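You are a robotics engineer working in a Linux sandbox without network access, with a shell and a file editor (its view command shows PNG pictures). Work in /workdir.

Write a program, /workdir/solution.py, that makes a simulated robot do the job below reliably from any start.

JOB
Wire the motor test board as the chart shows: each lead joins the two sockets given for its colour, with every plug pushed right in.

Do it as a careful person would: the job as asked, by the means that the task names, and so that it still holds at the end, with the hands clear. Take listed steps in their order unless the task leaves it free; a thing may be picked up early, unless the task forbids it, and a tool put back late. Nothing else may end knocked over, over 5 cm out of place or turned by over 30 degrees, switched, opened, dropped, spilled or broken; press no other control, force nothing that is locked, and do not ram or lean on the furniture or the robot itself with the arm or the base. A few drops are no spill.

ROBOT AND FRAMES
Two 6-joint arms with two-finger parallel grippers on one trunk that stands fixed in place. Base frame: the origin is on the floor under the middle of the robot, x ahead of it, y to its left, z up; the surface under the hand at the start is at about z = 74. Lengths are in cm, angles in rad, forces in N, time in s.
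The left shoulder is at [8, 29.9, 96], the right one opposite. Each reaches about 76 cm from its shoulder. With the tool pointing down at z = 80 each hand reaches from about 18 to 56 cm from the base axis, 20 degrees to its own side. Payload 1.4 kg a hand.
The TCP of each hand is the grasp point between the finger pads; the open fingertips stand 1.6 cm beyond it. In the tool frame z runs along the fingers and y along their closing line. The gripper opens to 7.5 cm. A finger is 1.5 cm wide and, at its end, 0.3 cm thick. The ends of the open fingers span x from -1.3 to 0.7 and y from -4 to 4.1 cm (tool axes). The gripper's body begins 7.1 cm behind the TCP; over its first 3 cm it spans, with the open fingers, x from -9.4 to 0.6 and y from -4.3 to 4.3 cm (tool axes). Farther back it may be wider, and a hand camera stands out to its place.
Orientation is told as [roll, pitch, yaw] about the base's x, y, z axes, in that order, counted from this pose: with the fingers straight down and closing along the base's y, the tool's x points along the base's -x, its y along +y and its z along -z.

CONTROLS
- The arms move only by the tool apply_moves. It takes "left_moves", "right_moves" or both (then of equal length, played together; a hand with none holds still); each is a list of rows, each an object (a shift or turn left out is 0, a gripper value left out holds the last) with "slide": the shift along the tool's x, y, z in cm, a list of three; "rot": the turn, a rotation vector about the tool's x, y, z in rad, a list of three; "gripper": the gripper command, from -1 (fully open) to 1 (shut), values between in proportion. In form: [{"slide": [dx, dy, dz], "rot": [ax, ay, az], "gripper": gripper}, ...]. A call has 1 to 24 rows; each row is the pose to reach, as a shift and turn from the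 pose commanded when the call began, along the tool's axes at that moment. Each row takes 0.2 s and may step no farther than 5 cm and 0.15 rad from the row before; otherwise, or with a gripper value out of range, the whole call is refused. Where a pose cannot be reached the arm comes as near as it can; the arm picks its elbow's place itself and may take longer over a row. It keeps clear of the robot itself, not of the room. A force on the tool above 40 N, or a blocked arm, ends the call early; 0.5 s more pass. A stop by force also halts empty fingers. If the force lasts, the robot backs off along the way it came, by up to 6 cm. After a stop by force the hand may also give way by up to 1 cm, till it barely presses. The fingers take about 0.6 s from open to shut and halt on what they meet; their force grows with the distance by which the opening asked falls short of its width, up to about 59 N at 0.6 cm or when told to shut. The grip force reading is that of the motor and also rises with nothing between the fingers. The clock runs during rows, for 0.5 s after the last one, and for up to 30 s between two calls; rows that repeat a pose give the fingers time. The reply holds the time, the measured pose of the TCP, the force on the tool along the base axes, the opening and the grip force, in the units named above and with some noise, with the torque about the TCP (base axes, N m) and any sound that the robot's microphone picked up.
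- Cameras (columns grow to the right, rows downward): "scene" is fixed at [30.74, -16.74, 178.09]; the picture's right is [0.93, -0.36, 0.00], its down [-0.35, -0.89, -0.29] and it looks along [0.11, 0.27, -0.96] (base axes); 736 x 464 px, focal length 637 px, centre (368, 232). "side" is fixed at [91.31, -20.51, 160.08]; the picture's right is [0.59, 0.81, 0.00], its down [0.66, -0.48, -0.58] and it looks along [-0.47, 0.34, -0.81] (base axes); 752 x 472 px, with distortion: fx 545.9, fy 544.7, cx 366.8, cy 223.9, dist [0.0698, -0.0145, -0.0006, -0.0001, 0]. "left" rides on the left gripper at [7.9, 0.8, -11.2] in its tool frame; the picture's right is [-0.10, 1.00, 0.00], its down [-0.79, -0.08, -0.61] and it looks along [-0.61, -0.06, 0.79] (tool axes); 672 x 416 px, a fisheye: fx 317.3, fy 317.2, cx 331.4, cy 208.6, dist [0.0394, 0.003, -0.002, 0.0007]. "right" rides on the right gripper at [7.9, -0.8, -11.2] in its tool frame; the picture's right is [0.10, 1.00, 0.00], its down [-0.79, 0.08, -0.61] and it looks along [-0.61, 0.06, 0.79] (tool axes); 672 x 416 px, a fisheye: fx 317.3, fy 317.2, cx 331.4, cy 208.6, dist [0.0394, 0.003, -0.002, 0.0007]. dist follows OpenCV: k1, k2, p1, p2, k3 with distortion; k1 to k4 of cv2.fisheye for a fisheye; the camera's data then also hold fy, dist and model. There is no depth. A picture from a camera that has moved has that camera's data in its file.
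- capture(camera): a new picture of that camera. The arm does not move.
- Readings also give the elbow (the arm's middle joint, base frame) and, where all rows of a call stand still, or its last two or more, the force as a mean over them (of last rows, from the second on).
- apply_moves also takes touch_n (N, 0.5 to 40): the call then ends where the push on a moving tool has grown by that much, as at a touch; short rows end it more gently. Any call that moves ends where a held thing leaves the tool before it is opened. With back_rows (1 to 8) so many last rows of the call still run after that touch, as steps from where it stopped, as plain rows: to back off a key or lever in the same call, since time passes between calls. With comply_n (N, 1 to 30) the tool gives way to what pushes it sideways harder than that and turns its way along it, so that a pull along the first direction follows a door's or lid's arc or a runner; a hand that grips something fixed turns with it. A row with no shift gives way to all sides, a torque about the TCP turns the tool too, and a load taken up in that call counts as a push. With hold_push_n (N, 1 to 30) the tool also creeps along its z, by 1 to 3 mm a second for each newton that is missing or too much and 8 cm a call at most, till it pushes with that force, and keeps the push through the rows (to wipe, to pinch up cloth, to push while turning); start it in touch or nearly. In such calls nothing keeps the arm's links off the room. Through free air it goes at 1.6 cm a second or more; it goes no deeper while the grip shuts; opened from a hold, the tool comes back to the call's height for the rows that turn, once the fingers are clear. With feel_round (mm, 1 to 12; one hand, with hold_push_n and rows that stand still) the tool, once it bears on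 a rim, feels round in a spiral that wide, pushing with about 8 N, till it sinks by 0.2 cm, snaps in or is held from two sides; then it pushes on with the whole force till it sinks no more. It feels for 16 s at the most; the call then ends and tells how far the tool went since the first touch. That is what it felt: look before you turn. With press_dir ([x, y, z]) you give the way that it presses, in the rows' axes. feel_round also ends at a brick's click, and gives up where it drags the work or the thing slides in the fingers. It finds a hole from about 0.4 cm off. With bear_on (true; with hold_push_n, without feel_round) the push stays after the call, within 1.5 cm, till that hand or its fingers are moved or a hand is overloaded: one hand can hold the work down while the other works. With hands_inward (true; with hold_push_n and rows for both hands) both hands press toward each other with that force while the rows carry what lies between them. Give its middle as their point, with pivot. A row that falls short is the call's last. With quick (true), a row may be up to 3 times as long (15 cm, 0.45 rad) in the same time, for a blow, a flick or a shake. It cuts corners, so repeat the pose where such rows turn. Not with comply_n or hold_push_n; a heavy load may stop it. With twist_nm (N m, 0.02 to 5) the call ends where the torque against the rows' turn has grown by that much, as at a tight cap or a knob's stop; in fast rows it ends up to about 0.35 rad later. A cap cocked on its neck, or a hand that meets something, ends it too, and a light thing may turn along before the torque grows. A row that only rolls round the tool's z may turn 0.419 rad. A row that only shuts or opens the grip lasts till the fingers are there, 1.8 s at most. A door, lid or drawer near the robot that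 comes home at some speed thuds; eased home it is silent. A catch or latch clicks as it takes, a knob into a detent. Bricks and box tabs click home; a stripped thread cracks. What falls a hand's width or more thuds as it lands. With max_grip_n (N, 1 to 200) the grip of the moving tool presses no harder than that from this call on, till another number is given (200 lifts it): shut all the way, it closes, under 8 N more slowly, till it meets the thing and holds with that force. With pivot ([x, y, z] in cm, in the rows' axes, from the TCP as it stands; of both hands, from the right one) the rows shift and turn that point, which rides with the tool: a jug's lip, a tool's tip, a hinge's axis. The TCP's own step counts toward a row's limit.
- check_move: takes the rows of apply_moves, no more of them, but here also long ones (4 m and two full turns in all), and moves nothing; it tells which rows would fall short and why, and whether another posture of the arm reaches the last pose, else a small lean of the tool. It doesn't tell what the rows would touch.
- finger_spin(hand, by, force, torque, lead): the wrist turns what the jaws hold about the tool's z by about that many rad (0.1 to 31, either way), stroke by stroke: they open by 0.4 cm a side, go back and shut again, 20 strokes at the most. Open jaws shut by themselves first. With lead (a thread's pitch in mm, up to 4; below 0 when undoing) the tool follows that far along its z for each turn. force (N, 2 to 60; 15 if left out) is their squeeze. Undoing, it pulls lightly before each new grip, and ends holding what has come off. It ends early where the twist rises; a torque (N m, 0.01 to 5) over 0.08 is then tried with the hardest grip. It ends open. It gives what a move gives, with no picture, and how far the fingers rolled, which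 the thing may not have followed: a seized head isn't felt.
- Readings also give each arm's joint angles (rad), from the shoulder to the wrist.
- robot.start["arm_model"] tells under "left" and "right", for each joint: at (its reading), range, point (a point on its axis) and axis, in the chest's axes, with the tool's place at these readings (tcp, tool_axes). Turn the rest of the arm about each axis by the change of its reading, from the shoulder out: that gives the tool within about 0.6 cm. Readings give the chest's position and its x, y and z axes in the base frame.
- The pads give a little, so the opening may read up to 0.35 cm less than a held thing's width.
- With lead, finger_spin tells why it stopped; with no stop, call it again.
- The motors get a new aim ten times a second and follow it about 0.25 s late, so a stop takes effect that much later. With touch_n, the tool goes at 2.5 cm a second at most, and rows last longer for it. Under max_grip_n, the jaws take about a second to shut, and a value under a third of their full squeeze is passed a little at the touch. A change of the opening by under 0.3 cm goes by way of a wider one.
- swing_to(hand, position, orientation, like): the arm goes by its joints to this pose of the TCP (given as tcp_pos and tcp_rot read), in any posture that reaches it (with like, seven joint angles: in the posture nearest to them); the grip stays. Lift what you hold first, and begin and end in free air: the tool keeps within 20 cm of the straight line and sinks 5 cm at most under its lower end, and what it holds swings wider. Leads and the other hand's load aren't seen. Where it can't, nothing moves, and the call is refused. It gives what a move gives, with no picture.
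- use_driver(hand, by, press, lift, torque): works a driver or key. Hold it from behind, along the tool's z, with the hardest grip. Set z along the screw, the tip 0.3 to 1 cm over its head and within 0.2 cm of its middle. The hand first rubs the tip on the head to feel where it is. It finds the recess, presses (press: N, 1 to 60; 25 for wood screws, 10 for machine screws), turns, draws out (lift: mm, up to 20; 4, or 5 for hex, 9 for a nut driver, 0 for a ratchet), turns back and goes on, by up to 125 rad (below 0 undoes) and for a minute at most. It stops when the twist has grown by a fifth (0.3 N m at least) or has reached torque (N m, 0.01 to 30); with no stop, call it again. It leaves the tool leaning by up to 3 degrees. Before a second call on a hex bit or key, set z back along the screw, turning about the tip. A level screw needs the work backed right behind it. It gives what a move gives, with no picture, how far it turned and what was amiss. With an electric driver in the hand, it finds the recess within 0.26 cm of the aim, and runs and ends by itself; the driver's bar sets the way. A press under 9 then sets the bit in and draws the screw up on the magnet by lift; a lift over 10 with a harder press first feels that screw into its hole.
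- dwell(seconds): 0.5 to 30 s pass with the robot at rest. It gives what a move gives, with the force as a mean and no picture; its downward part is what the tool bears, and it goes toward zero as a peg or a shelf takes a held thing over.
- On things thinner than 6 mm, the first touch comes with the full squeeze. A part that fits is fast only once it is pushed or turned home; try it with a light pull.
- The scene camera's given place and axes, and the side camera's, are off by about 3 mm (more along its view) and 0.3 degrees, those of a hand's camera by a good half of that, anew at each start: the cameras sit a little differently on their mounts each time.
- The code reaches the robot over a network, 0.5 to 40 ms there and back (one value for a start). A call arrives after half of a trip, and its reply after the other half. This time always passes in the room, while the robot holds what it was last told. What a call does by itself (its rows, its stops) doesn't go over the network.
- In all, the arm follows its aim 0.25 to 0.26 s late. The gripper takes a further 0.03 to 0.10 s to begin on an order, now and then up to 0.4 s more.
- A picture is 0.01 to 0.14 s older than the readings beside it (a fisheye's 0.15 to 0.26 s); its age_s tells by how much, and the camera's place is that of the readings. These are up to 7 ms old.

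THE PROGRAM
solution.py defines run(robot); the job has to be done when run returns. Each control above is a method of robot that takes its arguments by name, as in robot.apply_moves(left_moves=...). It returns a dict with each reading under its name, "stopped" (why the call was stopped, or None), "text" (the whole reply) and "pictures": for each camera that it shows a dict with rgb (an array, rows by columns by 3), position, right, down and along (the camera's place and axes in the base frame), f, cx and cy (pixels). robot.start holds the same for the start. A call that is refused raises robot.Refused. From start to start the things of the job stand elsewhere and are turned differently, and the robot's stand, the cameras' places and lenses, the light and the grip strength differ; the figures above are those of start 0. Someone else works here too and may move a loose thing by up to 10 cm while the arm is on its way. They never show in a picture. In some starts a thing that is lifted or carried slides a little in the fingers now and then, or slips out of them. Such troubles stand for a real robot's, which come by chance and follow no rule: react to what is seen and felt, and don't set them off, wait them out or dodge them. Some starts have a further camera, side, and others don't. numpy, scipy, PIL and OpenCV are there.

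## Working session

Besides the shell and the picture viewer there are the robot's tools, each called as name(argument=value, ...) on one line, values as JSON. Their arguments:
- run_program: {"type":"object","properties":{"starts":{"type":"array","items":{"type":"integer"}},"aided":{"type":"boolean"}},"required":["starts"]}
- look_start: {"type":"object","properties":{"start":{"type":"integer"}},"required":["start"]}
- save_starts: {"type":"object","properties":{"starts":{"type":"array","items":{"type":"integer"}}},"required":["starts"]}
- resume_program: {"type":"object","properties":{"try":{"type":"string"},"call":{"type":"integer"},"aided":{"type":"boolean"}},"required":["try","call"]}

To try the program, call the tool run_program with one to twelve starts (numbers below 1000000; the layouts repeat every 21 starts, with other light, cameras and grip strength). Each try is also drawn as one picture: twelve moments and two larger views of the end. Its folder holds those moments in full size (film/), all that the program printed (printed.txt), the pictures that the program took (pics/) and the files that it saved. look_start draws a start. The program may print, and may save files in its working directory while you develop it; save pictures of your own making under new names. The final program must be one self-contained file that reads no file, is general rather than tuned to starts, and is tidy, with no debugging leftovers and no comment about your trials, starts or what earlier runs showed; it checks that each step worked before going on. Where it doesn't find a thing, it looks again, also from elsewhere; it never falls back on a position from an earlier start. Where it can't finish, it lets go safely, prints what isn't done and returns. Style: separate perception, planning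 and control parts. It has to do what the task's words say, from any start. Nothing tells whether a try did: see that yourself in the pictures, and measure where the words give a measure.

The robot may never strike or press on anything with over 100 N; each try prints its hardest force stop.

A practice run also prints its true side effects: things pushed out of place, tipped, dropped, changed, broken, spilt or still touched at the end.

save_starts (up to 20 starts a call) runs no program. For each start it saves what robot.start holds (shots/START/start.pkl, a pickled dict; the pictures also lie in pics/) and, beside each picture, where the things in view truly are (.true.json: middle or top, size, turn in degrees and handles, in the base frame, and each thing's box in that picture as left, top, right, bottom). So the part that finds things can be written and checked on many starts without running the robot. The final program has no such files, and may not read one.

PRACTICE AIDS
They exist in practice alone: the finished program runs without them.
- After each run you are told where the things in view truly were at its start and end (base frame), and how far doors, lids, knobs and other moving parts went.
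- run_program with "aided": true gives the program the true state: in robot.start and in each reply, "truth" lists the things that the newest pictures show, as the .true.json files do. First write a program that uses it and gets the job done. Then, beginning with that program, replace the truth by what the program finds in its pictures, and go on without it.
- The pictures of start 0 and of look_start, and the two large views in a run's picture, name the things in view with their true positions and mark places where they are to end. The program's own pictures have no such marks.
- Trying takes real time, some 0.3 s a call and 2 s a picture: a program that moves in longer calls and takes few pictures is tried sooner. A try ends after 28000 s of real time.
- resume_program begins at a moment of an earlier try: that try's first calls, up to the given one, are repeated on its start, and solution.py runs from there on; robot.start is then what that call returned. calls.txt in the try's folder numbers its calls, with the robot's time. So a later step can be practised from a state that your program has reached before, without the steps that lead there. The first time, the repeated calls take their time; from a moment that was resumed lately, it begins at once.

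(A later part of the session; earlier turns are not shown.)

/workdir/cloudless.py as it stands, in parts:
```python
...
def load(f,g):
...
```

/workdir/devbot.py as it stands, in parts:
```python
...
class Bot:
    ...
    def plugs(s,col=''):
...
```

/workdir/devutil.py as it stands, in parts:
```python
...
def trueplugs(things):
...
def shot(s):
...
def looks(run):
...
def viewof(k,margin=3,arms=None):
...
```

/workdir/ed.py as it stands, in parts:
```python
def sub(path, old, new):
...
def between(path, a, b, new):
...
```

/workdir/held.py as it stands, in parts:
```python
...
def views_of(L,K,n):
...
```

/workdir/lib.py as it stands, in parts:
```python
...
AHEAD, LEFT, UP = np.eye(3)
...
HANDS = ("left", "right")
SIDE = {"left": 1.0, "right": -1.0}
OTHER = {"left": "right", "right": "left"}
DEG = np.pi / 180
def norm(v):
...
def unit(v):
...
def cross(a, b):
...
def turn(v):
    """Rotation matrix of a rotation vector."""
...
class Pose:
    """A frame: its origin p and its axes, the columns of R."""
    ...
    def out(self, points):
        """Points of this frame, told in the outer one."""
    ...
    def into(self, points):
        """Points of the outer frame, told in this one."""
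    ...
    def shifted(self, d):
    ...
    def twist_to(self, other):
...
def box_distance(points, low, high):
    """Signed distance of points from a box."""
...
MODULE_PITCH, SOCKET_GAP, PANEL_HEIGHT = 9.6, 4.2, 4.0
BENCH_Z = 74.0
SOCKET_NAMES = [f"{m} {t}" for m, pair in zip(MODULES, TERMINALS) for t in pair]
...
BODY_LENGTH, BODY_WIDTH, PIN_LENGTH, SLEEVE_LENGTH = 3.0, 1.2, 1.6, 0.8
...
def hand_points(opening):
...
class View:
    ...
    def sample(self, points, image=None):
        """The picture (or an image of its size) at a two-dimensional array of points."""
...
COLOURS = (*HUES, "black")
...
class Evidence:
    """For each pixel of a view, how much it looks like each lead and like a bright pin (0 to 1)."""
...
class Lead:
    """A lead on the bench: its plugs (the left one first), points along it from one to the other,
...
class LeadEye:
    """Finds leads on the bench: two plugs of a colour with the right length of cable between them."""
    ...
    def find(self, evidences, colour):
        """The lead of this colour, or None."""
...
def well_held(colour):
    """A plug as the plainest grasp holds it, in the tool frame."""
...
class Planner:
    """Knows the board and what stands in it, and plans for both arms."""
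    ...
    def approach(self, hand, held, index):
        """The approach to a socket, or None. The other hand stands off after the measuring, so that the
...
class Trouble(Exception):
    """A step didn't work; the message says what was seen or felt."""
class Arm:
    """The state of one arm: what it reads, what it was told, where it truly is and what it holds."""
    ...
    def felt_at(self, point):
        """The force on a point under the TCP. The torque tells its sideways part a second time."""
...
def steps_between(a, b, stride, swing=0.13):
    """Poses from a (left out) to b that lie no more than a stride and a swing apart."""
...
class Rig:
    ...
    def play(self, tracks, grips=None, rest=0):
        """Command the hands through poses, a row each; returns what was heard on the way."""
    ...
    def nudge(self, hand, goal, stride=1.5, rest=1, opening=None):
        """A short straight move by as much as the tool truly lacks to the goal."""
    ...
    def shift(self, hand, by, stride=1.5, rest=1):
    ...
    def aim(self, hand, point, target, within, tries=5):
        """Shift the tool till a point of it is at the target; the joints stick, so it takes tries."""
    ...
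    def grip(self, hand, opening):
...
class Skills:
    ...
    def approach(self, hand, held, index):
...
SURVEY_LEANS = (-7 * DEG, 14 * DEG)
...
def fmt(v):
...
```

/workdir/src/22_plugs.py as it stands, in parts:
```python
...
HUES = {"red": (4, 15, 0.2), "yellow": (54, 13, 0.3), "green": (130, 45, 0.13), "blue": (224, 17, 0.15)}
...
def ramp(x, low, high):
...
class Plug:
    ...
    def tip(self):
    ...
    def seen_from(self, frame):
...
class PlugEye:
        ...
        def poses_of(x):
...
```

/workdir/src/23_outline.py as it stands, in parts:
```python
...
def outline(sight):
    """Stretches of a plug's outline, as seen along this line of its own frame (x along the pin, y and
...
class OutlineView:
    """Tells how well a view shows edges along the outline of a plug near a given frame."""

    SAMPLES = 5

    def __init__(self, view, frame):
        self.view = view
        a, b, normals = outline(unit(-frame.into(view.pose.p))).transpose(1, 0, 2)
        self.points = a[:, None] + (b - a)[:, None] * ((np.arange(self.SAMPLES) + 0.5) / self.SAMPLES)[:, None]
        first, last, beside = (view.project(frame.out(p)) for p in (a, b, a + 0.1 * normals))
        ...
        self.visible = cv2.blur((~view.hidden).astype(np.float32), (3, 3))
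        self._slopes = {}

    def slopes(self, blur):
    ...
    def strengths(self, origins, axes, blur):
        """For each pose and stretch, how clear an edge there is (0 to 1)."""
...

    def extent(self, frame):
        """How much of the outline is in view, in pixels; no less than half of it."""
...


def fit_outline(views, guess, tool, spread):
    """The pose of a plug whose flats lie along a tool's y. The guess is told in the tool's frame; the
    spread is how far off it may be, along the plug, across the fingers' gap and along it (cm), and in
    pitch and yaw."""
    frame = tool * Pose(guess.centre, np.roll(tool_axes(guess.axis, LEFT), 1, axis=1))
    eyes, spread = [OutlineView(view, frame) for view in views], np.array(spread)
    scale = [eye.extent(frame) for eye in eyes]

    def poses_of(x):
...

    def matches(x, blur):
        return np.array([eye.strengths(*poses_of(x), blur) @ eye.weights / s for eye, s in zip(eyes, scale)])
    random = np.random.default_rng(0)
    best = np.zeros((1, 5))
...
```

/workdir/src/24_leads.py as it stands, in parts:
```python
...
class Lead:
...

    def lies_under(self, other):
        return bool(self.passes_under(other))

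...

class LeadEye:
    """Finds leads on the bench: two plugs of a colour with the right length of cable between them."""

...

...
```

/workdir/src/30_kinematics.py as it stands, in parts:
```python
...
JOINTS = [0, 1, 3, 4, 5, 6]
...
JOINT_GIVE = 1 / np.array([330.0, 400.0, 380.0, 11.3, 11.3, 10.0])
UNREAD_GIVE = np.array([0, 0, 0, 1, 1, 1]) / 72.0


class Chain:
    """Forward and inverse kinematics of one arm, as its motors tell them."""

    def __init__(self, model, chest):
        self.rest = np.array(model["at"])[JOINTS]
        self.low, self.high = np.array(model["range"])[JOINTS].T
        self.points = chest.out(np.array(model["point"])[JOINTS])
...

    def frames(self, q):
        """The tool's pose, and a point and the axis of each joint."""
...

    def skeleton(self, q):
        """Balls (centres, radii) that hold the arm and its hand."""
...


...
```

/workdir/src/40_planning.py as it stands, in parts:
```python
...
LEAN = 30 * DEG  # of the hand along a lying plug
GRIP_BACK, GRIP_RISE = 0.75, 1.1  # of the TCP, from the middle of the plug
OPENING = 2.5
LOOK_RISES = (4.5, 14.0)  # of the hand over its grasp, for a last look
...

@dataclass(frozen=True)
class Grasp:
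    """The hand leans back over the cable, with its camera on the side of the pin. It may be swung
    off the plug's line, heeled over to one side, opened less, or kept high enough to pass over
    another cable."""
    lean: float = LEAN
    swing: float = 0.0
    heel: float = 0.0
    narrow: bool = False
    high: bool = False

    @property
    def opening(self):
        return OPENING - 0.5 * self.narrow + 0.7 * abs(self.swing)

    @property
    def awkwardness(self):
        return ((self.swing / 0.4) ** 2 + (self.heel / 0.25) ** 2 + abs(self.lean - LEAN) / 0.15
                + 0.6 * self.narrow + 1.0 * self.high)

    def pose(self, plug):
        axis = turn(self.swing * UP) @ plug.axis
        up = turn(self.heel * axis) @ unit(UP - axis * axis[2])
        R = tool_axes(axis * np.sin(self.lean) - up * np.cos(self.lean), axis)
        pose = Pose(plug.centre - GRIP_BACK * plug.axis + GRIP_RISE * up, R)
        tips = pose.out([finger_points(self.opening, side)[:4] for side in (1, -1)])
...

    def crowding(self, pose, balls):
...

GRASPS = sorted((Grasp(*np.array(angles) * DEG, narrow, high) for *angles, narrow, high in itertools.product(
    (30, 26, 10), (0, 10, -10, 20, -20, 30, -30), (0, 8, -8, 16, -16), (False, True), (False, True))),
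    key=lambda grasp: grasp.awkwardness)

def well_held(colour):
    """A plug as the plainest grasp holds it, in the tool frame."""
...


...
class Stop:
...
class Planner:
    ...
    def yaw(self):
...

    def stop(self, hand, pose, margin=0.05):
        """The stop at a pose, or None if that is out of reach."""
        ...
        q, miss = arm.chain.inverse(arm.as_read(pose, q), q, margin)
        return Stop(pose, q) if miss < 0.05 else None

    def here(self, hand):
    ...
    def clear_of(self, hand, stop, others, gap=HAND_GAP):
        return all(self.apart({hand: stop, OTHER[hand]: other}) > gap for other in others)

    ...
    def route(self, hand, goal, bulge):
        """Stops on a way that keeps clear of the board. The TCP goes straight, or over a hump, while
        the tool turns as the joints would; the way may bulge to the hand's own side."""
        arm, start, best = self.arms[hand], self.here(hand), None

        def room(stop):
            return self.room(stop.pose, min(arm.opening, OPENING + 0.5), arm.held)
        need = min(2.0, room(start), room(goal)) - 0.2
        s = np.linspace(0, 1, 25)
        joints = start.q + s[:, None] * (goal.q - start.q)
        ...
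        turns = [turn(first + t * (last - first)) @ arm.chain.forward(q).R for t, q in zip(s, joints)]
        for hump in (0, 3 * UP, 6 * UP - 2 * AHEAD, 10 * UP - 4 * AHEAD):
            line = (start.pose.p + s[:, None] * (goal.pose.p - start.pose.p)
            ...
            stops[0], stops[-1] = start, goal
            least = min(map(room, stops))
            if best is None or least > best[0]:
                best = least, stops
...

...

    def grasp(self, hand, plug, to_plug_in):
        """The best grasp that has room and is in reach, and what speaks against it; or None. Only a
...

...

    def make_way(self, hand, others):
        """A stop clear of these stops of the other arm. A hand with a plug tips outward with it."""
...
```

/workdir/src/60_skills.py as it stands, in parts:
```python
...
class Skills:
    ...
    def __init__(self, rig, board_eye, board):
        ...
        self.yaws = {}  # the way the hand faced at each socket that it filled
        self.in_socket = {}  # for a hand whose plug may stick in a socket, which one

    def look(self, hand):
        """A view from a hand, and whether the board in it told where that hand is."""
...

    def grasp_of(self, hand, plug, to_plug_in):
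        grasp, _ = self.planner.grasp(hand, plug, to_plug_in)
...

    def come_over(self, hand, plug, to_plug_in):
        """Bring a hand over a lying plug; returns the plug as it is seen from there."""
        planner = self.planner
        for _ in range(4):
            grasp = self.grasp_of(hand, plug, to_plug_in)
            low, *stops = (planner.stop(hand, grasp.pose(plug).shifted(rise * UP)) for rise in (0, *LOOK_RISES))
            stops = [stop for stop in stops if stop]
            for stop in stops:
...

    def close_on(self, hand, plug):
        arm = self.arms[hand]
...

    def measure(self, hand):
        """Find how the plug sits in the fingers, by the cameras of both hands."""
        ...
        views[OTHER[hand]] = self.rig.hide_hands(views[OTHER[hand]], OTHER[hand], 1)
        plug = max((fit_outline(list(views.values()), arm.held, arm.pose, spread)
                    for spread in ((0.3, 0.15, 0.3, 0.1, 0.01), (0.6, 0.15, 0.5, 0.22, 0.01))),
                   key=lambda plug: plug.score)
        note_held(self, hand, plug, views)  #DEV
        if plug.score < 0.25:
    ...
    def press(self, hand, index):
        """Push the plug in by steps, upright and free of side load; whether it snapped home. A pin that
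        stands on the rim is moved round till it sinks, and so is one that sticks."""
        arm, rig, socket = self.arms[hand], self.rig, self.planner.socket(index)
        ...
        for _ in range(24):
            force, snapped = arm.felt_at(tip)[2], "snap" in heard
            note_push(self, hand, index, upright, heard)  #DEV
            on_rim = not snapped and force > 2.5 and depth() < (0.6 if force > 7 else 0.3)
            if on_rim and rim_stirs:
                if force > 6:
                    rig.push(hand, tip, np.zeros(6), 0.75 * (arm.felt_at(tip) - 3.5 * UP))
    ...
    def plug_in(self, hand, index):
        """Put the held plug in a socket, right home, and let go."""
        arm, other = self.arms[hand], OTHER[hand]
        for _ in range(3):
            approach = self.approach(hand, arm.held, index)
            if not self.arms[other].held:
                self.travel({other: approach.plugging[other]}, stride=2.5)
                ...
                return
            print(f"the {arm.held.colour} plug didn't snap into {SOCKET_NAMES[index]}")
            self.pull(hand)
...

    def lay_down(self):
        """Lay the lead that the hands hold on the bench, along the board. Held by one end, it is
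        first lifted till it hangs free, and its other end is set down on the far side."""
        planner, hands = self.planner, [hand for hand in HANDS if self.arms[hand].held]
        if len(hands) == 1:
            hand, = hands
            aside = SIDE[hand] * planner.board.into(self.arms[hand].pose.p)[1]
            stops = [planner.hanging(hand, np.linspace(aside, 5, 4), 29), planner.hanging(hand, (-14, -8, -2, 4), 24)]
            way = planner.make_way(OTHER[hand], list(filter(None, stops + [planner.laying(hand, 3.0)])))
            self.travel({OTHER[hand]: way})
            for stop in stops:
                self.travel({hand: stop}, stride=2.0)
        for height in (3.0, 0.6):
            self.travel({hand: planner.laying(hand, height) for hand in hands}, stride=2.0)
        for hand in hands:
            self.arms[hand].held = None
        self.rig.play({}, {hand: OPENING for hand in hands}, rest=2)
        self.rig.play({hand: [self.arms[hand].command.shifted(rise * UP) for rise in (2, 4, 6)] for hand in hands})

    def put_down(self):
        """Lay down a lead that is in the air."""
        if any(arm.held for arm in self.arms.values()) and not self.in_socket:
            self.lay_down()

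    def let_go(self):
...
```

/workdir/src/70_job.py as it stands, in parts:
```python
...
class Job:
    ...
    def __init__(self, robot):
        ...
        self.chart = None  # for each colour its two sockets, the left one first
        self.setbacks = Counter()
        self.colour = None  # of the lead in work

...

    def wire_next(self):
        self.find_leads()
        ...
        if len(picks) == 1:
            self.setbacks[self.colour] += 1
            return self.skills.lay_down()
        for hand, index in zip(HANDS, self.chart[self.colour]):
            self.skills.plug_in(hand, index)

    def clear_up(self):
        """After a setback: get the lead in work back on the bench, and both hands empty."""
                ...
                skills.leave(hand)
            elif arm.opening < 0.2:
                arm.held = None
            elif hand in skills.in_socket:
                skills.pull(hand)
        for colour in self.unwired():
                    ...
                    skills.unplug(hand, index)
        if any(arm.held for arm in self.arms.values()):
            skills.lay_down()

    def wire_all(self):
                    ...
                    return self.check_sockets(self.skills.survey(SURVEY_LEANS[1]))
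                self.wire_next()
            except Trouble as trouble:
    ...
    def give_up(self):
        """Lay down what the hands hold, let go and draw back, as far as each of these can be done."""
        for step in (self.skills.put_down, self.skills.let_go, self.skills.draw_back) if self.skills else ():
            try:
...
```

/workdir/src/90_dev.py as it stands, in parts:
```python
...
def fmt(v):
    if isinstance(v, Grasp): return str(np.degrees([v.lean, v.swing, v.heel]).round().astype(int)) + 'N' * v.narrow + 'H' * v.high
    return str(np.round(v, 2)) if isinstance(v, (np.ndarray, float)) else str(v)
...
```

View /workdir/v/a.png

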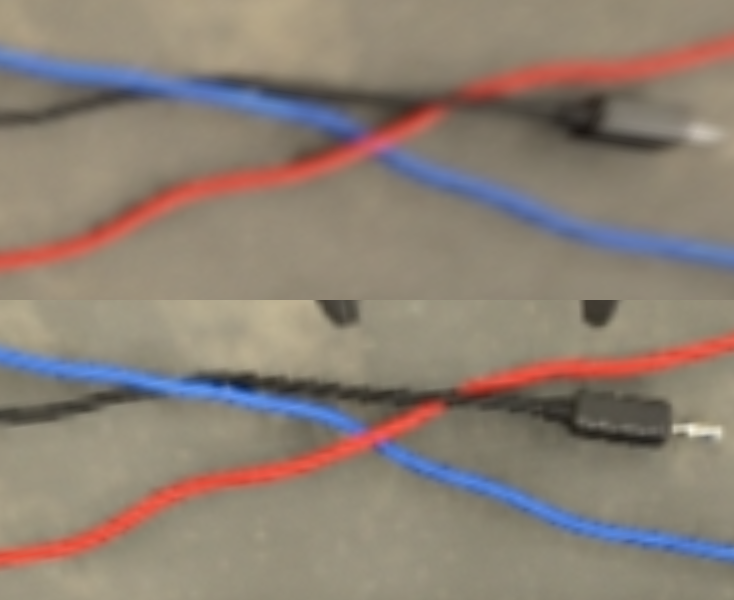

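```bash
cd /workdir; cp -r src old/src_022; cat > /tmp/e.py <<'E'
import sys; sys.path.insert(0,'/workdir')
from ed import *
# --- body model
sub('30_kinematics.py','''UNREAD_GIVE = np.array([0, 0, 0, 1, 1, 1]) / 72.0
''','''UNREAD_GIVE = np.array([0, 0, 0, 1, 1, 1]) / 72.0
# The robot keeps its hands off its mounting plate (a box) and its shoulders (posts); chest frame.
PLATE = ((-40, -60, -96), (16.5, 60, -10.1))
SHOULDER, SHOULDER_RADIUS, WRIST_RADIUS = (3.0, 30.0), 9.5, 5.2
''')
sub('30_kinematics.py','''        self.rest = np.array(model["at"])[JOINTS]
''','''        self.chest = chest
        self.rest = np.array(model["at"])[JOINTS]
''')
sub('30_kinematics.py','''    def skeleton(self, q):''','''    def from_body(self, q, opening):
        """The gap between the hand or its wrist and the space that the robot keeps free round itself."""
        tool, joints, _ = self.frames(q)
        points = self.chest.into(np.vstack([joints[3:5], tool.out(hand_points(opening))]))
        post = np.maximum(norm(np.c_[points[:, 0], np.abs(points[:, 1])] - SHOULDER) - SHOULDER_RADIUS, points[:, 2])
        gaps = np.minimum(box_distance(points, *PLATE), post)
        return min(gaps[:2].min() - WRIST_RADIUS, gaps[2:].min())

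    def skeleton(self, q):''')
sub('40_planning.py','''    def stop(self, hand, pose, margin=0.05):''','''    def stop(self, hand, pose, margin=0.05, opening=OPENING):''')
sub('40_planning.py','''        return Stop(pose, q) if miss < 0.05 else None
''','''        return Stop(pose, q) if miss < 0.05 and arm.chain.from_body(q, opening) > 0.5 else None
''')
sub('40_planning.py','''        """Stops on a way that keeps clear of the board. The TCP''','''        """Stops on a way that keeps clear of the board and the robot. The TCP''')
sub('40_planning.py','''            return self.room(stop.pose, min(arm.opening, OPENING + 0.5), arm.held)
        need = min(2.0, room(start), room(goal)) - 0.2
''','''            return self.room(stop.pose, opening, arm.held)
        need = min(2.0, room(start), room(goal)) - 0.2
''')
sub('40_planning.py','''        arm, start, best = self.arms[hand], self.here(hand), None
''','''        arm, start, best = self.arms[hand], self.here(hand), None
        opening = min(arm.opening, OPENING + 0.5)
''')
sub('40_planning.py','''(0, 3 * UP, 6 * UP - 2 * AHEAD, 10 * UP - 4 * AHEAD):''','''(0, 3 * UP, 3 * UP + 3 * AHEAD, 6 * UP - 2 * AHEAD, 6 * UP + 6 * AHEAD, 10 * UP - 4 * AHEAD,
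                     12 * UP + 4 * AHEAD):''')
sub('40_planning.py','''            least = min(map(room, stops))
''','''            least = min(*map(room, stops), *(need + 2 * (arm.chain.from_body(stop.q, opening) - 0.2)
                                             for stop in stops[2:-2]))
''')
sub('40_planning.py','''> gap for other in others)''','''> gap for other in others if other)''')
# --- grasps
sub('40_planning.py','''    off the plug's line, heeled over to one side, opened less, or kept high enough to pass over
    another cable."""''','''    off the plug's line, heeled over to one side, opened less, or kept high enough to pass over
    another cable. A plug that is only moved may also be taken the other way round."""''')
sub('40_planning.py','''    high: bool = False
''','''    high: bool = False
    backward: bool = False

    @property
    def can_plug_in(self):
        return self.lean > 0.8 * LEAN and not self.backward
''')
sub('40_planning.py','''+ 1.0 * self.high)''','''+ 1.0 * self.high + 0.5 * self.backward)''')
sub('40_planning.py','''        axis = turn(self.swing * UP) @ plug.axis
''','''        way = -plug.axis if self.backward else plug.axis
        axis = turn(self.swing * UP) @ way
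''')
sub('40_planning.py','''plug.centre - GRIP_BACK * plug.axis + GRIP_RISE * up''','''plug.centre - GRIP_BACK * self.lean / LEAN * way + GRIP_RISE * up''')
between('40_planning.py','GRASPS = sorted(','def well_held','''GRASPS = sorted((Grasp(lean * DEG, swing * DEG, heel * DEG, *flags) for lean, swing, heel, *flags in itertools.product(
    (30, 26, 10), (0, 10, -10, 20, -20, 30, -30), (0, 8, -8, 16, -16, 24, -24), *[(False, True)] * 3)),
    key=lambda grasp: grasp.awkwardness)


''')
sub('40_planning.py','''@dataclass
class Approach:''','''@dataclass
class Step:
    """Which hand takes which plug next: both of a lead, to wire it; or one, to move it to a place."""
    picks: dict
    place: Plug = None


@dataclass
class Approach:''')
between('40_planning.py','    def grasp(self, hand, plug, to_plug_in):','    def make_way(','''    def others(self, colour):
        """Balls that fill the other leads on the bench."""
        return np.vstack([np.zeros((0, 4))] + [lead.balls() for name, lead in self.leads.items() if name != colour])

    def elbow_room(self, plug):
        """How far a lying plug is from the other leads."""
        balls = self.others(plug.colour)
        return (norm(balls[:, :3] - plug.centre) - balls[:, 3]).min(initial=np.inf)

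    def grasp(self, hand, plug, place=None, most=np.inf):
        """The best grasp that has room and is in reach, and what speaks against it; or None. It has to
        serve for setting the plug down at the place, or without one for putting it in."""
        balls, best, least, in_reach = self.others(plug.colour), None, most, {}
        for grasp in itertools.takewhile(lambda grasp: grasp.awkwardness < least, GRASPS):
            key = (grasp.lean, grasp.swing, grasp.heel, grasp.backward)
            if not (place or grasp.can_plug_in) or not in_reach.get(key, True):
                continue
            poses = [grasp.pose(where) for where in (plug, place) if where]
            room = min(self.room(pose, grasp.opening) for pose in poses)
            cost = grasp.awkwardness + 5 * max(0, 0.6 - room) + 8 * grasp.crowding(poses[0], balls)
            if room > -0.1 and cost < least:
                if key not in in_reach:
                    in_reach[key] = all(self.stop(hand, pose.shifted(rise * UP), opening=grasp.opening)
                                        for pose in poses for rise in (0, LOOK_RISES[0]))
                if in_reach[key]:
                    best, least = grasp, cost
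        return best, least if best else np.inf

    def lanes(self, hand, colour):
        """Places for a plug on a hand's side of the bench, pointing outward; the freest first."""
        places = (Plug(colour, self.board.out((-back, SIDE[hand] * 18, BODY_WIDTH / 2 - PANEL_HEIGHT)),
                       self.board.R @ (SIDE[hand] * LEFT)) for back in (18, 15, 21, 12))
        return sorted(places, key=lambda place: -min(self.elbow_room(place), 2.5))

    def moves(self, lead, covered, costs):
        """Plugs of a lead, places for them and what speaks against these. One that is woven in with
        others has an end lifted over them; one that lies free is laid straight, its worse end first."""
        for end, plug in enumerate(lead.plugs):
            if covered:
                place = lead.uncrossed(end, self.leads.values())
                if place:
                    yield plug, place, 0.5 * norm(place.centre - plug.centre)
                continue
            side = HANDS[end] if len(lead.plugs) == 2 else HANDS[int(self.board.into(plug.centre)[1] > 0)]
            place = next(place for place in self.lanes(side, plug.colour) if norm(place.centre - plug.centre) > 2.5)
            for swing in (0, 1, -1, 2, -2):
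                yield (plug, Plug(plug.colour, place.centre, turn(swing * 45 * DEG * UP) @ place.axis),
                       3 * abs(swing) + 10 * (costs[end] < max(costs)))

    def next_step(self, setbacks, failures):
        """Wire a lead that lies free, the nearer to the board the better. Where there is none, or it has
        failed again and again as it lies, move a plug. None if nothing can be done."""
        best, least, moves = None, np.inf, []
        for colour, lead in self.leads.items():
            covered = any(lead.lies_under(other) for other in self.leads.values() if other is not lead)
            late = 3.0 * setbacks[colour] - 0.5 * self.board.into(lead.line)[:, 0].mean()
            picks = dict(zip(HANDS, lead.plugs))
            costs = [self.grasp(*pick)[1] for pick in picks.items()] if len(picks) == 2 else [np.inf]
            cost = late + 45 * covered + 14 * failures[colour] + sum(costs)
            if cost < least:
                best, least = Step(picks), cost
            moves += [(late + 25 + cost, plug, place) for plug, place, cost in self.moves(lead, covered, costs)]
        for cost, plug, place in sorted(moves, key=lambda move: move[0]):
            for hand in sorted(HANDS, key=lambda hand: -SIDE[hand] * place.centre[1]):
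                grasp, against = self.grasp(hand, plug, place, min(least - cost, 12))
                if grasp:
                    best, least = Step({hand: plug}, place), cost + against
        return best

    def laying(self, hand, height):
        """With the held plug's tip this high over the bench before the board, pointing outward."""
        held = self.arms[hand].held
        for place, swing, dip in itertools.product(self.lanes(hand, held.colour), (90, 75, 105), (30, 45)):
            pose = holding_pose(held, np.r_[place.tip[:2], BENCH_Z + height], self.yaw - SIDE[hand] * swing * DEG, dip * DEG)
            stop = self.stop(hand, pose)
            if stop and self.room(pose, OPENING, held) > 0.2 and self.stop(hand, pose.shifted((0.6 - height) * UP)):
                return stop
        return None

''')
# --- leads
between('24_leads.py','    def lies_under(self, other):','class LeadEye:','''    def crossings(self, other):
        """The points at which the two cross, and for each whether this is the one whose colour breaks off."""
        gaps, found = norm(self.line[:, None] - other.line), []
        runs, count = ndimage.label(gaps.min(1) < 0.6)
        for run, in ndimage.find_objects(runs, count):
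            ends = self.line[[max(run.start - 1, 0), min(run.stop, len(self.line) - 1)]]
            nearest = np.clip(norm(ends[:, None] - other.line).argmin(1), 2, len(other.line) - 3)
            sides = cross(other.line[nearest + 2] - other.line[nearest - 2], ends - other.line[nearest])[:, 2]
            if sides.prod() < 0:
                found.append((self.line[run].mean(0),
                              self.showing[run].min() < other.showing[gaps[run].min(0) < 0.6].min()))
        return found

    def lies_under(self, other):
        return any(under for _, under in self.crossings(other))

    def uncrossed(self, end, leads):
        """The place of one plug at which its cable is off the lead that it crosses first; None if it
        passes under that."""
        plug = self.plugs[end]
        crossings = [(norm(point - plug.centre), point, under, other) for other in leads if other is not self
                     for point, under in self.crossings(other)]
        reach, point, under, other = min(crossings, key=lambda crossing: crossing[0])
        if under:
            return None
        beside = other.line[(np.abs(norm(other.line - point) - reach) + 0.5 * norm(other.line - plug.centre)).argmin()]
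        way = unit(beside - point)
        over = cross(UP, way) * np.sign(cross(plug.centre - point, way)[2])
        axis = unit(reach * way + 3.0 * over)
        return Plug(plug.colour, point + reach * axis + BODY_WIDTH / 2 * UP, axis)


''')
# --- skills
sub('60_skills.py','''        self.in_socket = {}  # for a hand whose plug may stick in a socket, which one
''','''        self.in_socket = {}  # for a hand whose plug may stick in a socket, which one
        self.resting = {}  # for a hand whose plug is just off the bench, the pose that puts it down
''')
between('60_skills.py','    def grasp_of(','        """Bring a hand over a lying plug','''    def grasp_of(self, hand, plug, place):
        grasp, _ = self.planner.grasp(hand, plug, place)
        if not grasp:
            raise Trouble(f"the {hand} hand has no room to take the {plug.colour} plug")
        return grasp

    def come_over(self, hand, plug, place):
''')
sub('60_skills.py','''            grasp = self.grasp_of(hand, plug, to_plug_in)
            low, *stops = (planner.stop(hand, grasp.pose(plug).shifted(rise * UP)) for rise in (0, *LOOK_RISES))
''','''            grasp = self.grasp_of(hand, plug, place)
            low, *stops = (planner.stop(hand, grasp.pose(plug).shifted(rise * UP), opening=grasp.opening)
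                           for rise in (0, *LOOK_RISES))
''')
between('60_skills.py','    def close_on(','    def measure(','''    def close_on(self, hand, plug, on_edge=False):
        """Shut the fingers; they hold the plug if they stop at its width, or at its diagonal where it
        may lie on an edge."""
        arm = self.arms[hand]
        self.rig.grip(hand, 0)
        held = plug.seen_from(arm.pose)
        note("held", opening=arm.opening, centre=held.centre, axis=held.axis)  #DEV
        if 0.85 < arm.opening < (1.75 if on_edge else 1.35):
            arm.held = Plug(plug.colour, held.centre * (1, 0, 1), unit(held.axis * (1, 0, 1)))
        return arm.held

    def pick(self, hand, plug, place=None):
        """Take a plug from the bench, to put it in or to move it to a place."""
        arm, rig = self.arms[hand], self.rig
        for again in (False, True):
            plug = self.come_over(hand, plug, place)
            grasp = self.grasp_of(hand, plug, place)
            pose = grasp.pose(plug)
            rig.nudge(hand, pose.shifted(1.6 * UP), stride=2.0, opening=grasp.opening)
            rig.aim(hand, np.zeros(3), pose.p + 1.6 * UP, 0.15, 2)
            rig.aim(hand, np.zeros(3), pose.p, 0.12, 2)
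            note("grasp", grasp=grasp, error=pose.twist_to(arm.pose))  #DEV
            if self.close_on(hand, plug, place or again and self.planner.elbow_room(plug) > 1.8):
                self.resting[hand] = grasp.pose(place or plug)
                rig.shift(hand, 2.5 * UP - 0.7 * plug.axis)
                if arm.opening > 0.85:
                    return
                del self.resting[hand]
            print(f"The {hand} fingers closed to {arm.opening:.1f} cm, which isn't a plug's width.")
            self.release([hand], 3.0)
        raise Trouble(f"the {hand} hand got no hold of the {plug.colour} plug")

    def release(self, hands, rise):
        for hand in hands:
            self.arms[hand].held = None
        self.rig.play({}, {hand: OPENING for hand in hands}, rest=2)
        self.rig.play({hand: steps_between(self.arms[hand].command, self.arms[hand].command.shifted(rise * UP), 2.0)
                       for hand in hands})

    def set_down(self, hand):
        """Carry a plug that is just off the bench to its resting place, and let go."""
        pose = self.resting.pop(hand)
        over = self.planner.stop(hand, pose.shifted(2.5 * UP))
        try:
            self.travel({hand: over, OTHER[hand]: self.planner.make_way(OTHER[hand], [over])}, stride=2.0)
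            self.rig.nudge(hand, pose.shifted(0.2 * UP))
        finally:
            self.release([hand], 5.0)

''')
sub('60_skills.py','''        plug = max((fit_outline(list(views.values()), arm.held, arm.pose, spread)
                    for spread in ((0.3, 0.15, 0.3, 0.1, 0.01), (0.6, 0.15, 0.5, 0.22, 0.01))),
                   key=lambda plug: plug.score)
''','''        plug = fit_held(list(views.values()), arm.held, arm.pose, arm.opening)
''')
sub('60_skills.py','''            force, snapped = arm.felt_at(tip)[2], "snap" in heard
''','''            (*side, force), snapped = arm.felt_at(tip), "snap" in heard
''')
sub('60_skills.py','''            if on_rim and rim_stirs:
''','''            if on_rim and rim_stirs and norm(side) < 0.7 * force:
''')
sub('60_skills.py','''A pin that
        stands on the rim is moved round till it sinks, and so is one that sticks."""''','''A pin that
        stands on the rim, with no slope to guide it, is moved round till it sinks; so is one that sticks."""''')
sub('60_skills.py','''        arm, other = self.arms[hand], OTHER[hand]
        for _ in range(3):
''','''        arm, other = self.arms[hand], OTHER[hand]
        self.resting.clear()
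        for _ in range(3):
''')
sub('60_skills.py','''print(f"the {arm.held.colour} plug didn't snap into {SOCKET_NAMES[index]}")''','''print(f"The {arm.held.colour} plug didn't snap into {SOCKET_NAMES[index]}.")''')
between('60_skills.py','    def lay_down(self):',None,'''    def lay_down(self):
        """Lay the lead that the hands hold on the bench, along the board, and let go."""
        planner = self.planner
        for hand in list(self.resting):
            self.set_down(hand)
        hands = [hand for hand in HANDS if self.arms[hand].held]
        if not hands:
            return
        for height in (8.0, 3.0, 0.6):
            goals = {hand: planner.laying(hand, height) for hand in hands}
            if len(hands) == 1:
                goals[OTHER[hands[0]]] = planner.make_way(OTHER[hands[0]], goals.values())
            if all(goals.values()) or height < 1:
                self.travel(goals, stride=2.0)
        self.release(hands, 6.0)

    def let_go(self):
        self.rig.play({}, {hand: OPENING for hand in HANDS}, rest=2)
        for arm in self.arms.values():
            arm.held = None

    def draw_back(self):
        self.travel({hand: self.planner.survey(hand) for hand in HANDS})
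''')
# --- job
between('70_job.py','    def wire_next(self):','    def clear_up(self):','''    def do_next(self):
        self.find_leads()
        step = self.planner.next_step(self.setbacks, self.failures)
        if not step:
            raise Trouble("no lead was found that a hand can take")
        note("next", picks={hand: plug.colour for hand, plug in step.picks.items()}, place=step.place and (step.place.centre, step.place.axis))  #DEV
        for hand, plug in step.picks.items():
            self.colour = plug.colour
            self.skills.pick(hand, plug, step.place)
        if step.place:
            self.setbacks[self.colour] += 1
            self.failures[self.colour] = 0
            self.skills.lay_down()
        else:
            for hand, index in zip(HANDS, self.chart[self.colour]):
                self.skills.plug_in(hand, index)

''')
sub('70_job.py','self.wire_next()','self.do_next()')
sub('70_job.py','''        self.setbacks = Counter()
''','''        self.setbacks = Counter()  # for each colour, in all
        self.failures = Counter()  # and since that lead was last moved
''')
sub('70_job.py','''                self.setbacks[self.colour] += 1
        raise''','''                self.setbacks[self.colour] += 1
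                self.failures[self.colour] += 1
        raise''')
sub('70_job.py','''        if any(arm.held for arm in self.arms.values()):
            skills.lay_down()
''','''        skills.lay_down()
''')
sub('70_job.py','''(self.skills.put_down, self.skills.let_go, self.skills.draw_back) if self.skills else ():''','''(self.clear_up, self.skills.let_go, self.skills.draw_back) if self.chart else ():''')
sub('70_job.py','''            elif arm.opening < 0.2:
                arm.held = None
''','''            elif arm.opening < 0.2:
                arm.held = None
                skills.resting.pop(hand, None)
''')
# --- outline
sub('23_outline.py','''    def __init__(self, view, frame):
        self.view = view
        a, b, normals = outline(unit(-frame.into(view.pose.p))).transpose(1, 0, 2)
''','''    INSIDE = np.array(list(itertools.product(np.linspace(-1.1, 1.1, 6), (-0.25, 0.25), (-0.25, 0.25))))

    def __init__(self, view, frame, colour, roll):
        self.view, rolled = view, turn(roll * AHEAD)
        a, b, normals = outline(unit(-frame.into(view.pose.p)) @ rolled).transpose(1, 0, 2) @ rolled.T
''')
sub('23_outline.py','''    SAMPLES = 5

''','''    SAMPLES = 5
''')
sub('23_outline.py','''        self._slopes = {}
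''','''        self.foreign = np.dstack([unlike(view.rgb, colour) * self.visible, self.visible]).astype(np.float32)
        self._slopes = {}
''')
sub('23_outline.py','''    def extent(self, frame):''','''    def miscoloured(self, origins, axes):
        """For each pose, how much of the body that is in view has another colour."""
        foreign, seen = self.view.sample(origins[:, None] + self.INSIDE @ axes.transpose(0, 2, 1), self.foreign).mean(1).T
        return foreign / np.maximum(seen, 0.3)

    def extent(self, frame):''')
sub('23_outline.py','''def fit_outline(views, guess, tool, spread):
    """The pose of a plug whose flats lie along a tool's y. The guess is told in the tool's frame; the
    spread is how far off it may be, along the plug, across the fingers' gap and along it (cm), and in
    pitch and yaw."""''','''def fit_outline(views, guess, tool, spread, roll=0.0):
    """The pose of a plug whose flats face along a tool's y, but for a roll. The guess is told in the
    tool's frame; the spread is how far off it may be, along the plug, across the fingers' gap and along
    it (cm), and in pitch and yaw."""''')
sub('23_outline.py','''[OutlineView(view, frame) for view in views]''','''[OutlineView(view, frame, guess.colour, roll) for view in views]''')
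sub('23_outline.py','''        return np.array([eye.strengths(*poses_of(x), blur) @ eye.weights / s for eye, s in zip(eyes, scale)])
''','''        poses = poses_of(x)
        return np.array([eye.strengths(*poses, blur) @ eye.weights / s - 0.25 * eye.miscoloured(*poses)
                         for eye, s in zip(eyes, scale)])
''')
sub('23_outline.py','''              for eye in eyes]
''','''              - 0.25 * eye.miscoloured(origin[None], axes[None])[0] for eye in eyes]
''')
open('/workdir/src/23_outline.py','a').write('''

def fit_held(views, guess, tool, opening):
    """The pose of a held plug, which may have slid in the fingers. If they are wider than its flats, it
    is held by its edges."""
    roll = np.interp(opening, (1.2, 1.4, 1.55), (0, 20, 45)) * DEG
    return max((fit_outline(views, guess, tool, spread, way)
                for spread in ((0.3, 0.15, 0.3, 0.1, 0.01), (0.6, 0.15, 0.5, 0.22, 0.01)) for way in {roll, -roll}),
               key=lambda plug: plug.score)
''')
sub('22_plugs.py','''@dataclass
class Plug:''','''def unlike(rgb, colour):
    """For each pixel, how plainly it isn't of a plug of this colour (0 to 1); a dark one may be of any."""
    hue, saturation, value = cv2.split(cv2.cvtColor(rgb.astype(np.float32), cv2.COLOR_RGB2HSV))
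    if colour == "black":
        return np.maximum(ramp(saturation * value, 35, 60), ramp(value, 130, 180))
    middle, width, least = HUES[colour]
    like = np.exp(-(((hue - middle + 180) % 360 - 180) / (width + 6)) ** 4) * ramp(saturation, least, least + 0.15)
    return (1 - like) * ramp(value, 45, 75)


@dataclass
class Plug:''')
sub('90_dev.py',"""+ 'H' * v.high""","""+ 'H' * v.high + 'B' * v.backward""")
E
python3 /tmp/e.py; python3 build.py
cat > /tmp/h2.py <<'E'
import sys; sys.path.insert(0,'/workdir')
from held import *
np.set_printoptions(precision=2,suppress=True,linewidth=220)
for run in sys.argv[1:]:
    L,K=looks(run); print(run)
    for e in L:
        if e[0]!='held': continue
        hand,arm,V,ks,old=views_of(L,K,e[1]); p=fit_held(list(V.values()),arm.held,arm.pose,arm.opening); eyes,fr=p.dev
        h=p.seen_from(arm.pose); print('  ',e[1],p.colour.ljust(6),p.parts,'misc',np.array([y.miscoloured(fr.p[None],fr.R[None])[0] for y in eyes]),'vs old',h.tip-old.tip,'vs grasp',h.tip-arm.held.tip)
E
python3 /tmp/h2.py 022_start43 022_start45 022_start51 022_start55
```

```text
2154 lines
022_start43
   28 green  [0.56 0.54] misc [0. 0.] vs old [ 0.   -0.   -0.01] vs grasp [0.09 0.12 0.14]
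   51 green  [0.66 0.44] misc [0. 0.] vs old [0. 0. 0.] vs grasp [-0.01  0.16 -0.1 ]
   95 blue   [0.54 0.52] misc [0. 0.] vs old [ 0.01 -0.   -0.01] vs grasp [-0.06  0.11  0.02]
   120 blue   [0.69 0.41] misc [0. 0.] vs old [-0. -0.  0.] vs grasp [-0.11  0.15  0.03]
   164 yellow [0.56 0.53] misc [0.04 0.04] vs old [-0.01  0.    0.  ] vs grasp [0.1  0.14 0.08]
   192 yellow [0.6  0.47] misc [0.05 0.03] vs old [-0.    0.01  0.01] vs grasp [ 0.01  0.15 -0.02]
   239 black  [0.57 0.62] misc [0. 0.] vs old [ 0.   -0.   -0.02] vs grasp [-0.03  0.12 -0.  ]
   263 black  [0.77 0.44] misc [0. 0.] vs old [-0.  0.  0.] vs grasp [ 0.07  0.16 -0.04]
   304 red    [0.54 0.62] misc [0. 0.] vs old [ 0.  0. -0.] vs grasp [ 0.04  0.13 -0.01]
   325 red    [0.57 0.47] misc [0. 0.] vs old [ 0.45 -0.11 -0.65] vs grasp [-0.13  0.14  0.23]
   351 red    [0.63 0.46] misc [0.01 0.  ] vs old [-0.  0.  0.] vs grasp [ 0.56 -0.08 -0.92]
022_start45
   32 red    [0.55 0.55] misc [0. 0.] vs old [-0.01 -0.01  0.02] vs grasp [0.02 0.04 0.35]
   58 red    [0.62 0.49] misc [0. 0.] vs old [ 0.  0. -0.] vs grasp [-0.17  0.07  0.33]
   102 green  [0.52 0.49] misc [0. 0.] vs old [ 0.01 -0.    0.  ] vs grasp [ 0.01  0.01 -0.  ]
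   130 green  [0.62 0.48] misc [0. 0.] vs old [ 0. -0.  0.] vs grasp [0.01 0.07 0.07]
   176 yellow [0.49 0.52] misc [0.02 0.01] vs old [-0.01 -0.   -0.  ] vs grasp [0.06 0.02 0.1 ]
   201 yellow [0.59 0.46] misc [0.04 0.02] vs old [-0.01  0.    0.01] vs grasp [ 0.01  0.04 -0.03]
   249 black  [0.58 0.61] misc [0. 0.] vs old [ 0.   -0.   -0.01] vs grasp [0.02 0.01 0.12]
   275 black  [0.7  0.47] misc [0. 0.] vs old [ 0.  0. -0.] vs grasp [0.05 0.06 0.07]
   323 blue   [0.52 0.42] misc [0. 0.] vs old [-0.01 -0.    0.01] vs grasp [-0.07  0.02  0.01]
   349 blue   [0.67 0.46] misc [0. 0.] vs old [-0.  0. -0.] vs grasp [-0.08  0.05 -0.04]
022_start51
   29 green  [0.53 0.51] misc [0.01 0.  ] vs old [ 0.01 -0.    0.  ] vs grasp [0.17 0.2  0.22]
   53 green  [0.62 0.48] misc [0.04 0.  ] vs old [ 0.01 -0.   -0.01] vs grasp [ 0.03  0.1  -0.05]
   77 green  [0.62 0.5 ] misc [0.03 0.  ] vs old [-0. -0. -0.] vs grasp [ 0.03  0.01 -0.04]
   121 yellow [0.53 0.55] misc [0.1  0.06] vs old [ 0. -0.  0.] vs grasp [-0.02  0.21  0.09]
   145 yellow [0.53 0.47] misc [0.18 0.09] vs old [ 0.  0. -0.] vs grasp [-0.06  0.12 -0.05]
   189 blue   [0.52 0.48] misc [0. 0.] vs old [-0.01 -0.    0.01] vs grasp [0.19 0.2  0.4 ]
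   212 blue   [0.66 0.43] misc [0. 0.] vs old [ 0.  0. -0.] vs grasp [-0.02  0.08 -0.01]
   255 red    [0.52 0.65] misc [0. 0.] vs old [ 0.    0.   -0.01] vs grasp [-0.04  0.21  0.1 ]
   282 red    [0.49 0.46] misc [0. 0.] vs old [ 0.51 -0.1  -0.62] vs grasp [-0.11  0.11 -0.04]
   306 red    [0.59 0.46] misc [0. 0.] vs old [-0.    0.01 -0.  ] vs grasp [ 0.5  -0.08 -0.68]
   359 black  [0.59 0.65] misc [0. 0.] vs old [-0.01 -0.    0.01] vs grasp [-0.09  0.19  0.02]
   383 black  [0.7 0.5] misc [0. 0.] vs old [ 0. -0.  0.] vs grasp [0.22 0.11 0.12]
022_start55
   28 green  [0.5  0.51] misc [0.   0.03] vs old [-0.  0.  0.] vs grasp [-0.    0.    0.11]
   51 green  [0.58 0.52] misc [0.03 0.  ] vs old [ 0. -0. -0.] vs grasp [-0.06 -0.08  0.03]
   95 yellow [0.41 0.55] misc [0.04 0.03] vs old [-0.  0.  0.] vs grasp [ 0.02 -0.01  0.08]
   119 yellow [0.56 0.49] misc [0.1  0.02] vs old [ 0. -0. -0.] vs grasp [-0.03 -0.09 -0.04]
   341 black  [0.51 0.7 ] misc [0. 0.] vs old [-0. -0. -0.] vs grasp [0.12 0.   0.29]
   367 black  [0.66 0.54] misc [0. 0.] vs old [-0.   -0.    0.03] vs grasp [ 0.09 -0.06 -0.06]
```

```bash
cd /workdir; cat > plan21.py <<'E'
import sys; from devutil import *
import lib
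Bs=pickle.load(open('/workdir/v/boards.pkl','rb'))
def setup(s):
    st,th=shot(s); arms={h:Arm(h,st) for h in HANDS}; b=np.round((Bs[s%21][:2]-(44.5,1.5))/5)*5+(44.5,1.5)
    P=Planner(arms,Pose(np.r_[b,78],np.eye(3))); tp=trueplugs(th)
    for c in COLOURS:
        pl=sorted([Plug(c,p,a) for cc,p,a in tp if cc==c and a is not None],key=lambda p:-p.centre[1]); L=[u for u in th if u['name']==c+' test lead']
        if len(pl)!=2: print('   ??',s,c,len(pl)); continue
        C=np.array(L[0]['corners']); C=C[np.argsort(-C[:,1])]; t=np.linspace(0,1,150)
        line=pl[0].tail+(pl[1].tail-pl[0].tail)*t[:,None]; line[:,2]=74
        P.leads[c]=Lead(pl,line,np.ones(150))
    return P
if __name__=='__main__':
  for s in map(int,sys.argv[1:]):
    P=setup(s); t=time.time(); out=[]; allleads=P.leads
    for c,l in allleads.items():
        P.leads={c:l}
        for h,p in zip(HANDS,l.plugs):
            g,cost=P.grasp(h,p)
            if not g or g.awkwardness>0.5: out.append(f'{c[:3]}-{h[0]} x{p.centre[0]:.0f} y{p.centre[1]:.0f} '+(fmt(g) if g else 'NONE'))
    print(s,P.board.p[:2],out,'%.1f'%(time.time()-t))
E
python3 plan21.py $(seq 0 20)
```

```text
0 [54.5 11.5] ['bla-r x39 y-2 [30 10  8]'] 0.1
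1 [49.5  1.5] [] 0.0
2 [54.5  1.5] [] 0.0
3 [54.5 -3.5] ['red-l x45 y3 [ 30 -20  -8]', 'gre-r x48 y-24 [30  0  8]N'] 0.2
4 [49.5  6.5] ['gre-l x43 y25 [ 30 -10   0]N'] 0.0
5 [54.5  1.5] [] 0.0
6 [49.5 -3.5] [] 0.0
7 [49.5  6.5] [] 0.0
8 [44.5  6.5] ['blu-l x18 y27 NONE', 'blu-r x20 y-10 [ 30 -20  -8]'] 0.2
9 [49.5  1.5] ['gre-l x43 y19 [ 30 -10   0]N', 'gre-r x43 y-18 [30 10  0]N'] 0.0
10 [54.5 11.5] ['gre-r x48 y-8 [30 10  8]N'] 0.0
11 [44.5 11.5] ['gre-l x38 y33 [ 30 -10   0]N', 'blu-l x19 y22 [30 20  8]', 'blu-r x19 y-15 [ 30 -20  -8]'] 0.1
12 [44.5 11.5] ['red-l x19 y30 [30 10 16]'] 0.1
13 [44.5 -3.5] [] 0.0
14 [54.5 -3.5] [] 0.0
15 [54.5 -8.5] ['yel-l x44 y2 [ 26 -10  -8]', 'yel-r x49 y-34 [30 10 -8]N', 'bla-l x38 y1 [ 26 -10  -8]'] 0.4
16 [49.5 11.5] ['gre-r x43 y-4 [30 10  8]'] 0.0
17 [54.5  1.5] [] 0.0
18 [49.5  6.5] [] 0.0
19 [49.5  1.5] [] 0.0
20 [44.5 11.5] ['gre-r x40 y-19 [30 20  8]', 'blu-r x20 y-20 [ 30 -20  -8]'] 0.1
```

```bash
cd /workdir; cat > /tmp/p2.py <<'E'
import sys; sys.path.insert(0,'/workdir')
from plan21 import *
P=setup(8); P.leads={'blue':P.leads['blue']}
t=time.time(); s=P.next_step(Counter(),Counter()); print(s,time.time()-t)
for h,p in s.picks.items(): print(fmt(P.grasp(h,p,s.place)[0]))
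L,K=looks('022_start55'); P=setup(13); P.board=K[144]['board']; ev=[Evidence(viewof(K[n]),40) for n in (144,145,147,148)]
eye=LeadEye(P.board); import lib; lib.note_plugs=lambda *a:None
P.leads={c:eye.find(ev,c) for c in ('red','blue','black')}
t=time.time(); s=P.next_step(Counter(),Counter()); print(s,time.time()-t)
for h,p in s.picks.items(): print(fmt(P.grasp(h,p,s.place)[0]))
for c,l in P.leads.items(): print(c,[l.uncrossed(e,P.leads.values()) for e in (0,1)])
CH={"red": (0, 2), "yellow": (1, 4), "green": (5, 8), "blue": (6, 9), "black": (3, 7)}
for s in range(21):
    P=setup(s); P.leads={}; bad=[]
    for c,ix in CH.items():
        for h,i in zip(HANDS,ix):
            P.seated={k:cc for cc,kk in CH.items() for k in kk if cc!=c}; 
            if h=='right': P.seated[ix[0]]=c
            P.arms['right'].held=well_held(c); P.arms['left'].held=well_held(c) if h=='left' else None
            a=P.approach(h,well_held(c),i)
            if not a: bad.append((c,i))
    P.arms['left'].held=well_held(c)
    print(s,P.board.p[:2],bad,[[bool(P.laying(h,z)) for z in (8,3,.6)] for h in HANDS],[bool(P.survey(h,l,o)) for h in HANDS for l in SURVEY_LEANS for o in (0,9,-4)].count(False))
E
python3 /tmp/p2.py
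```

```text
Step(picks={'right': Plug(colour='blue', centre=array([ 19.584, -10.1  ,  74.6  ]), axis=array([ 0.04 , -0.999,  0.   ]), score=0.0)}, place=Plug(colour='blue', centre=array([ 26.5, -11.5,  74.6]), axis=array([ 0., -1.,  0.]), score=0.0)) 14.058918237686157
[ 30 -20  -8]
Step(picks={'right': Plug(colour='black', centre=array([ 28.273, -21.456,  74.621]), axis=array([-0.133, -0.991,  0.   ]), score=0.6201417902750259)}, place=Plug(colour='black', centre=array([ 32.3 , -20.27,  74.6 ]), axis=array([ 0.678, -0.735,  0.   ]), score=0.0)) 0.0576786994934082
[30  0  8]
red [Plug(colour='red', centre=array([34.339,  2.274, 74.6  ]), axis=array([0.366, 0.931, 0.   ]), score=0.0), None]
blue [Plug(colour='blue', centre=array([24.54 ,  5.754, 74.6  ]), axis=array([-0.338,  0.941,  0.   ]), score=0.0), None]
black [None, Plug(colour='black', centre=array([ 32.3 , -20.27,  74.6 ]), axis=array([ 0.678, -0.735,  0.   ]), score=0.0)]
0 [54.5 11.5] [] [[True, True, True], [True, True, True]] 0
1 [49.5  1.5] [] [[True, True, True], [True, True, True]] 0
2 [54.5  1.5] [] [[True, True, True], [True, True, True]] 0
3 [54.5 -3.5] [] [[True, True, True], [True, True, True]] 0
4 [49.5  6.5] [] [[True, True, True], [True, True, True]] 0
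5 [54.5  1.5] [] [[True, True, True], [True, True, True]] 0
6 [49.5 -3.5] [] [[True, True, True], [True, True, True]] 0
7 [49.5  6.5] [] [[True, True, True], [True, True, True]] 0
8 [44.5  6.5] [] [[True, True, True], [True, True, True]] 0
9 [49.5  1.5] [] [[True, True, True], [True, True, True]] 0
10 [54.5 11.5] [] [[True, True, True], [True, True, True]] 0
11 [44.5 11.5] [] [[True, True, True], [True, True, True]] 0
12 [44.5 11.5] [] [[True, True, True], [True, True, True]] 0
13 [44.5 -3.5] [] [[True, True, True], [True, True, True]] 0
14 [54.5 -3.5] [] [[True, True, True], [True, True, True]] 0
15 [54.5 -8.5] [] [[True, True, True], [True, True, True]] 0
16 [49.5 11.5] [] [[True, True, True], [True, True, True]] 0
17 [54.5  1.5] [] [[True, True, True], [True, True, True]] 0
18 [49.5  6.5] [] [[True, True, True], [True, True, True]] 0
19 [49.5  1.5] [] [[True, True, True], [True, True, True]] 0
20 [44.5 11.5] [] [[True, True, True], [True, True, True]] 0
```

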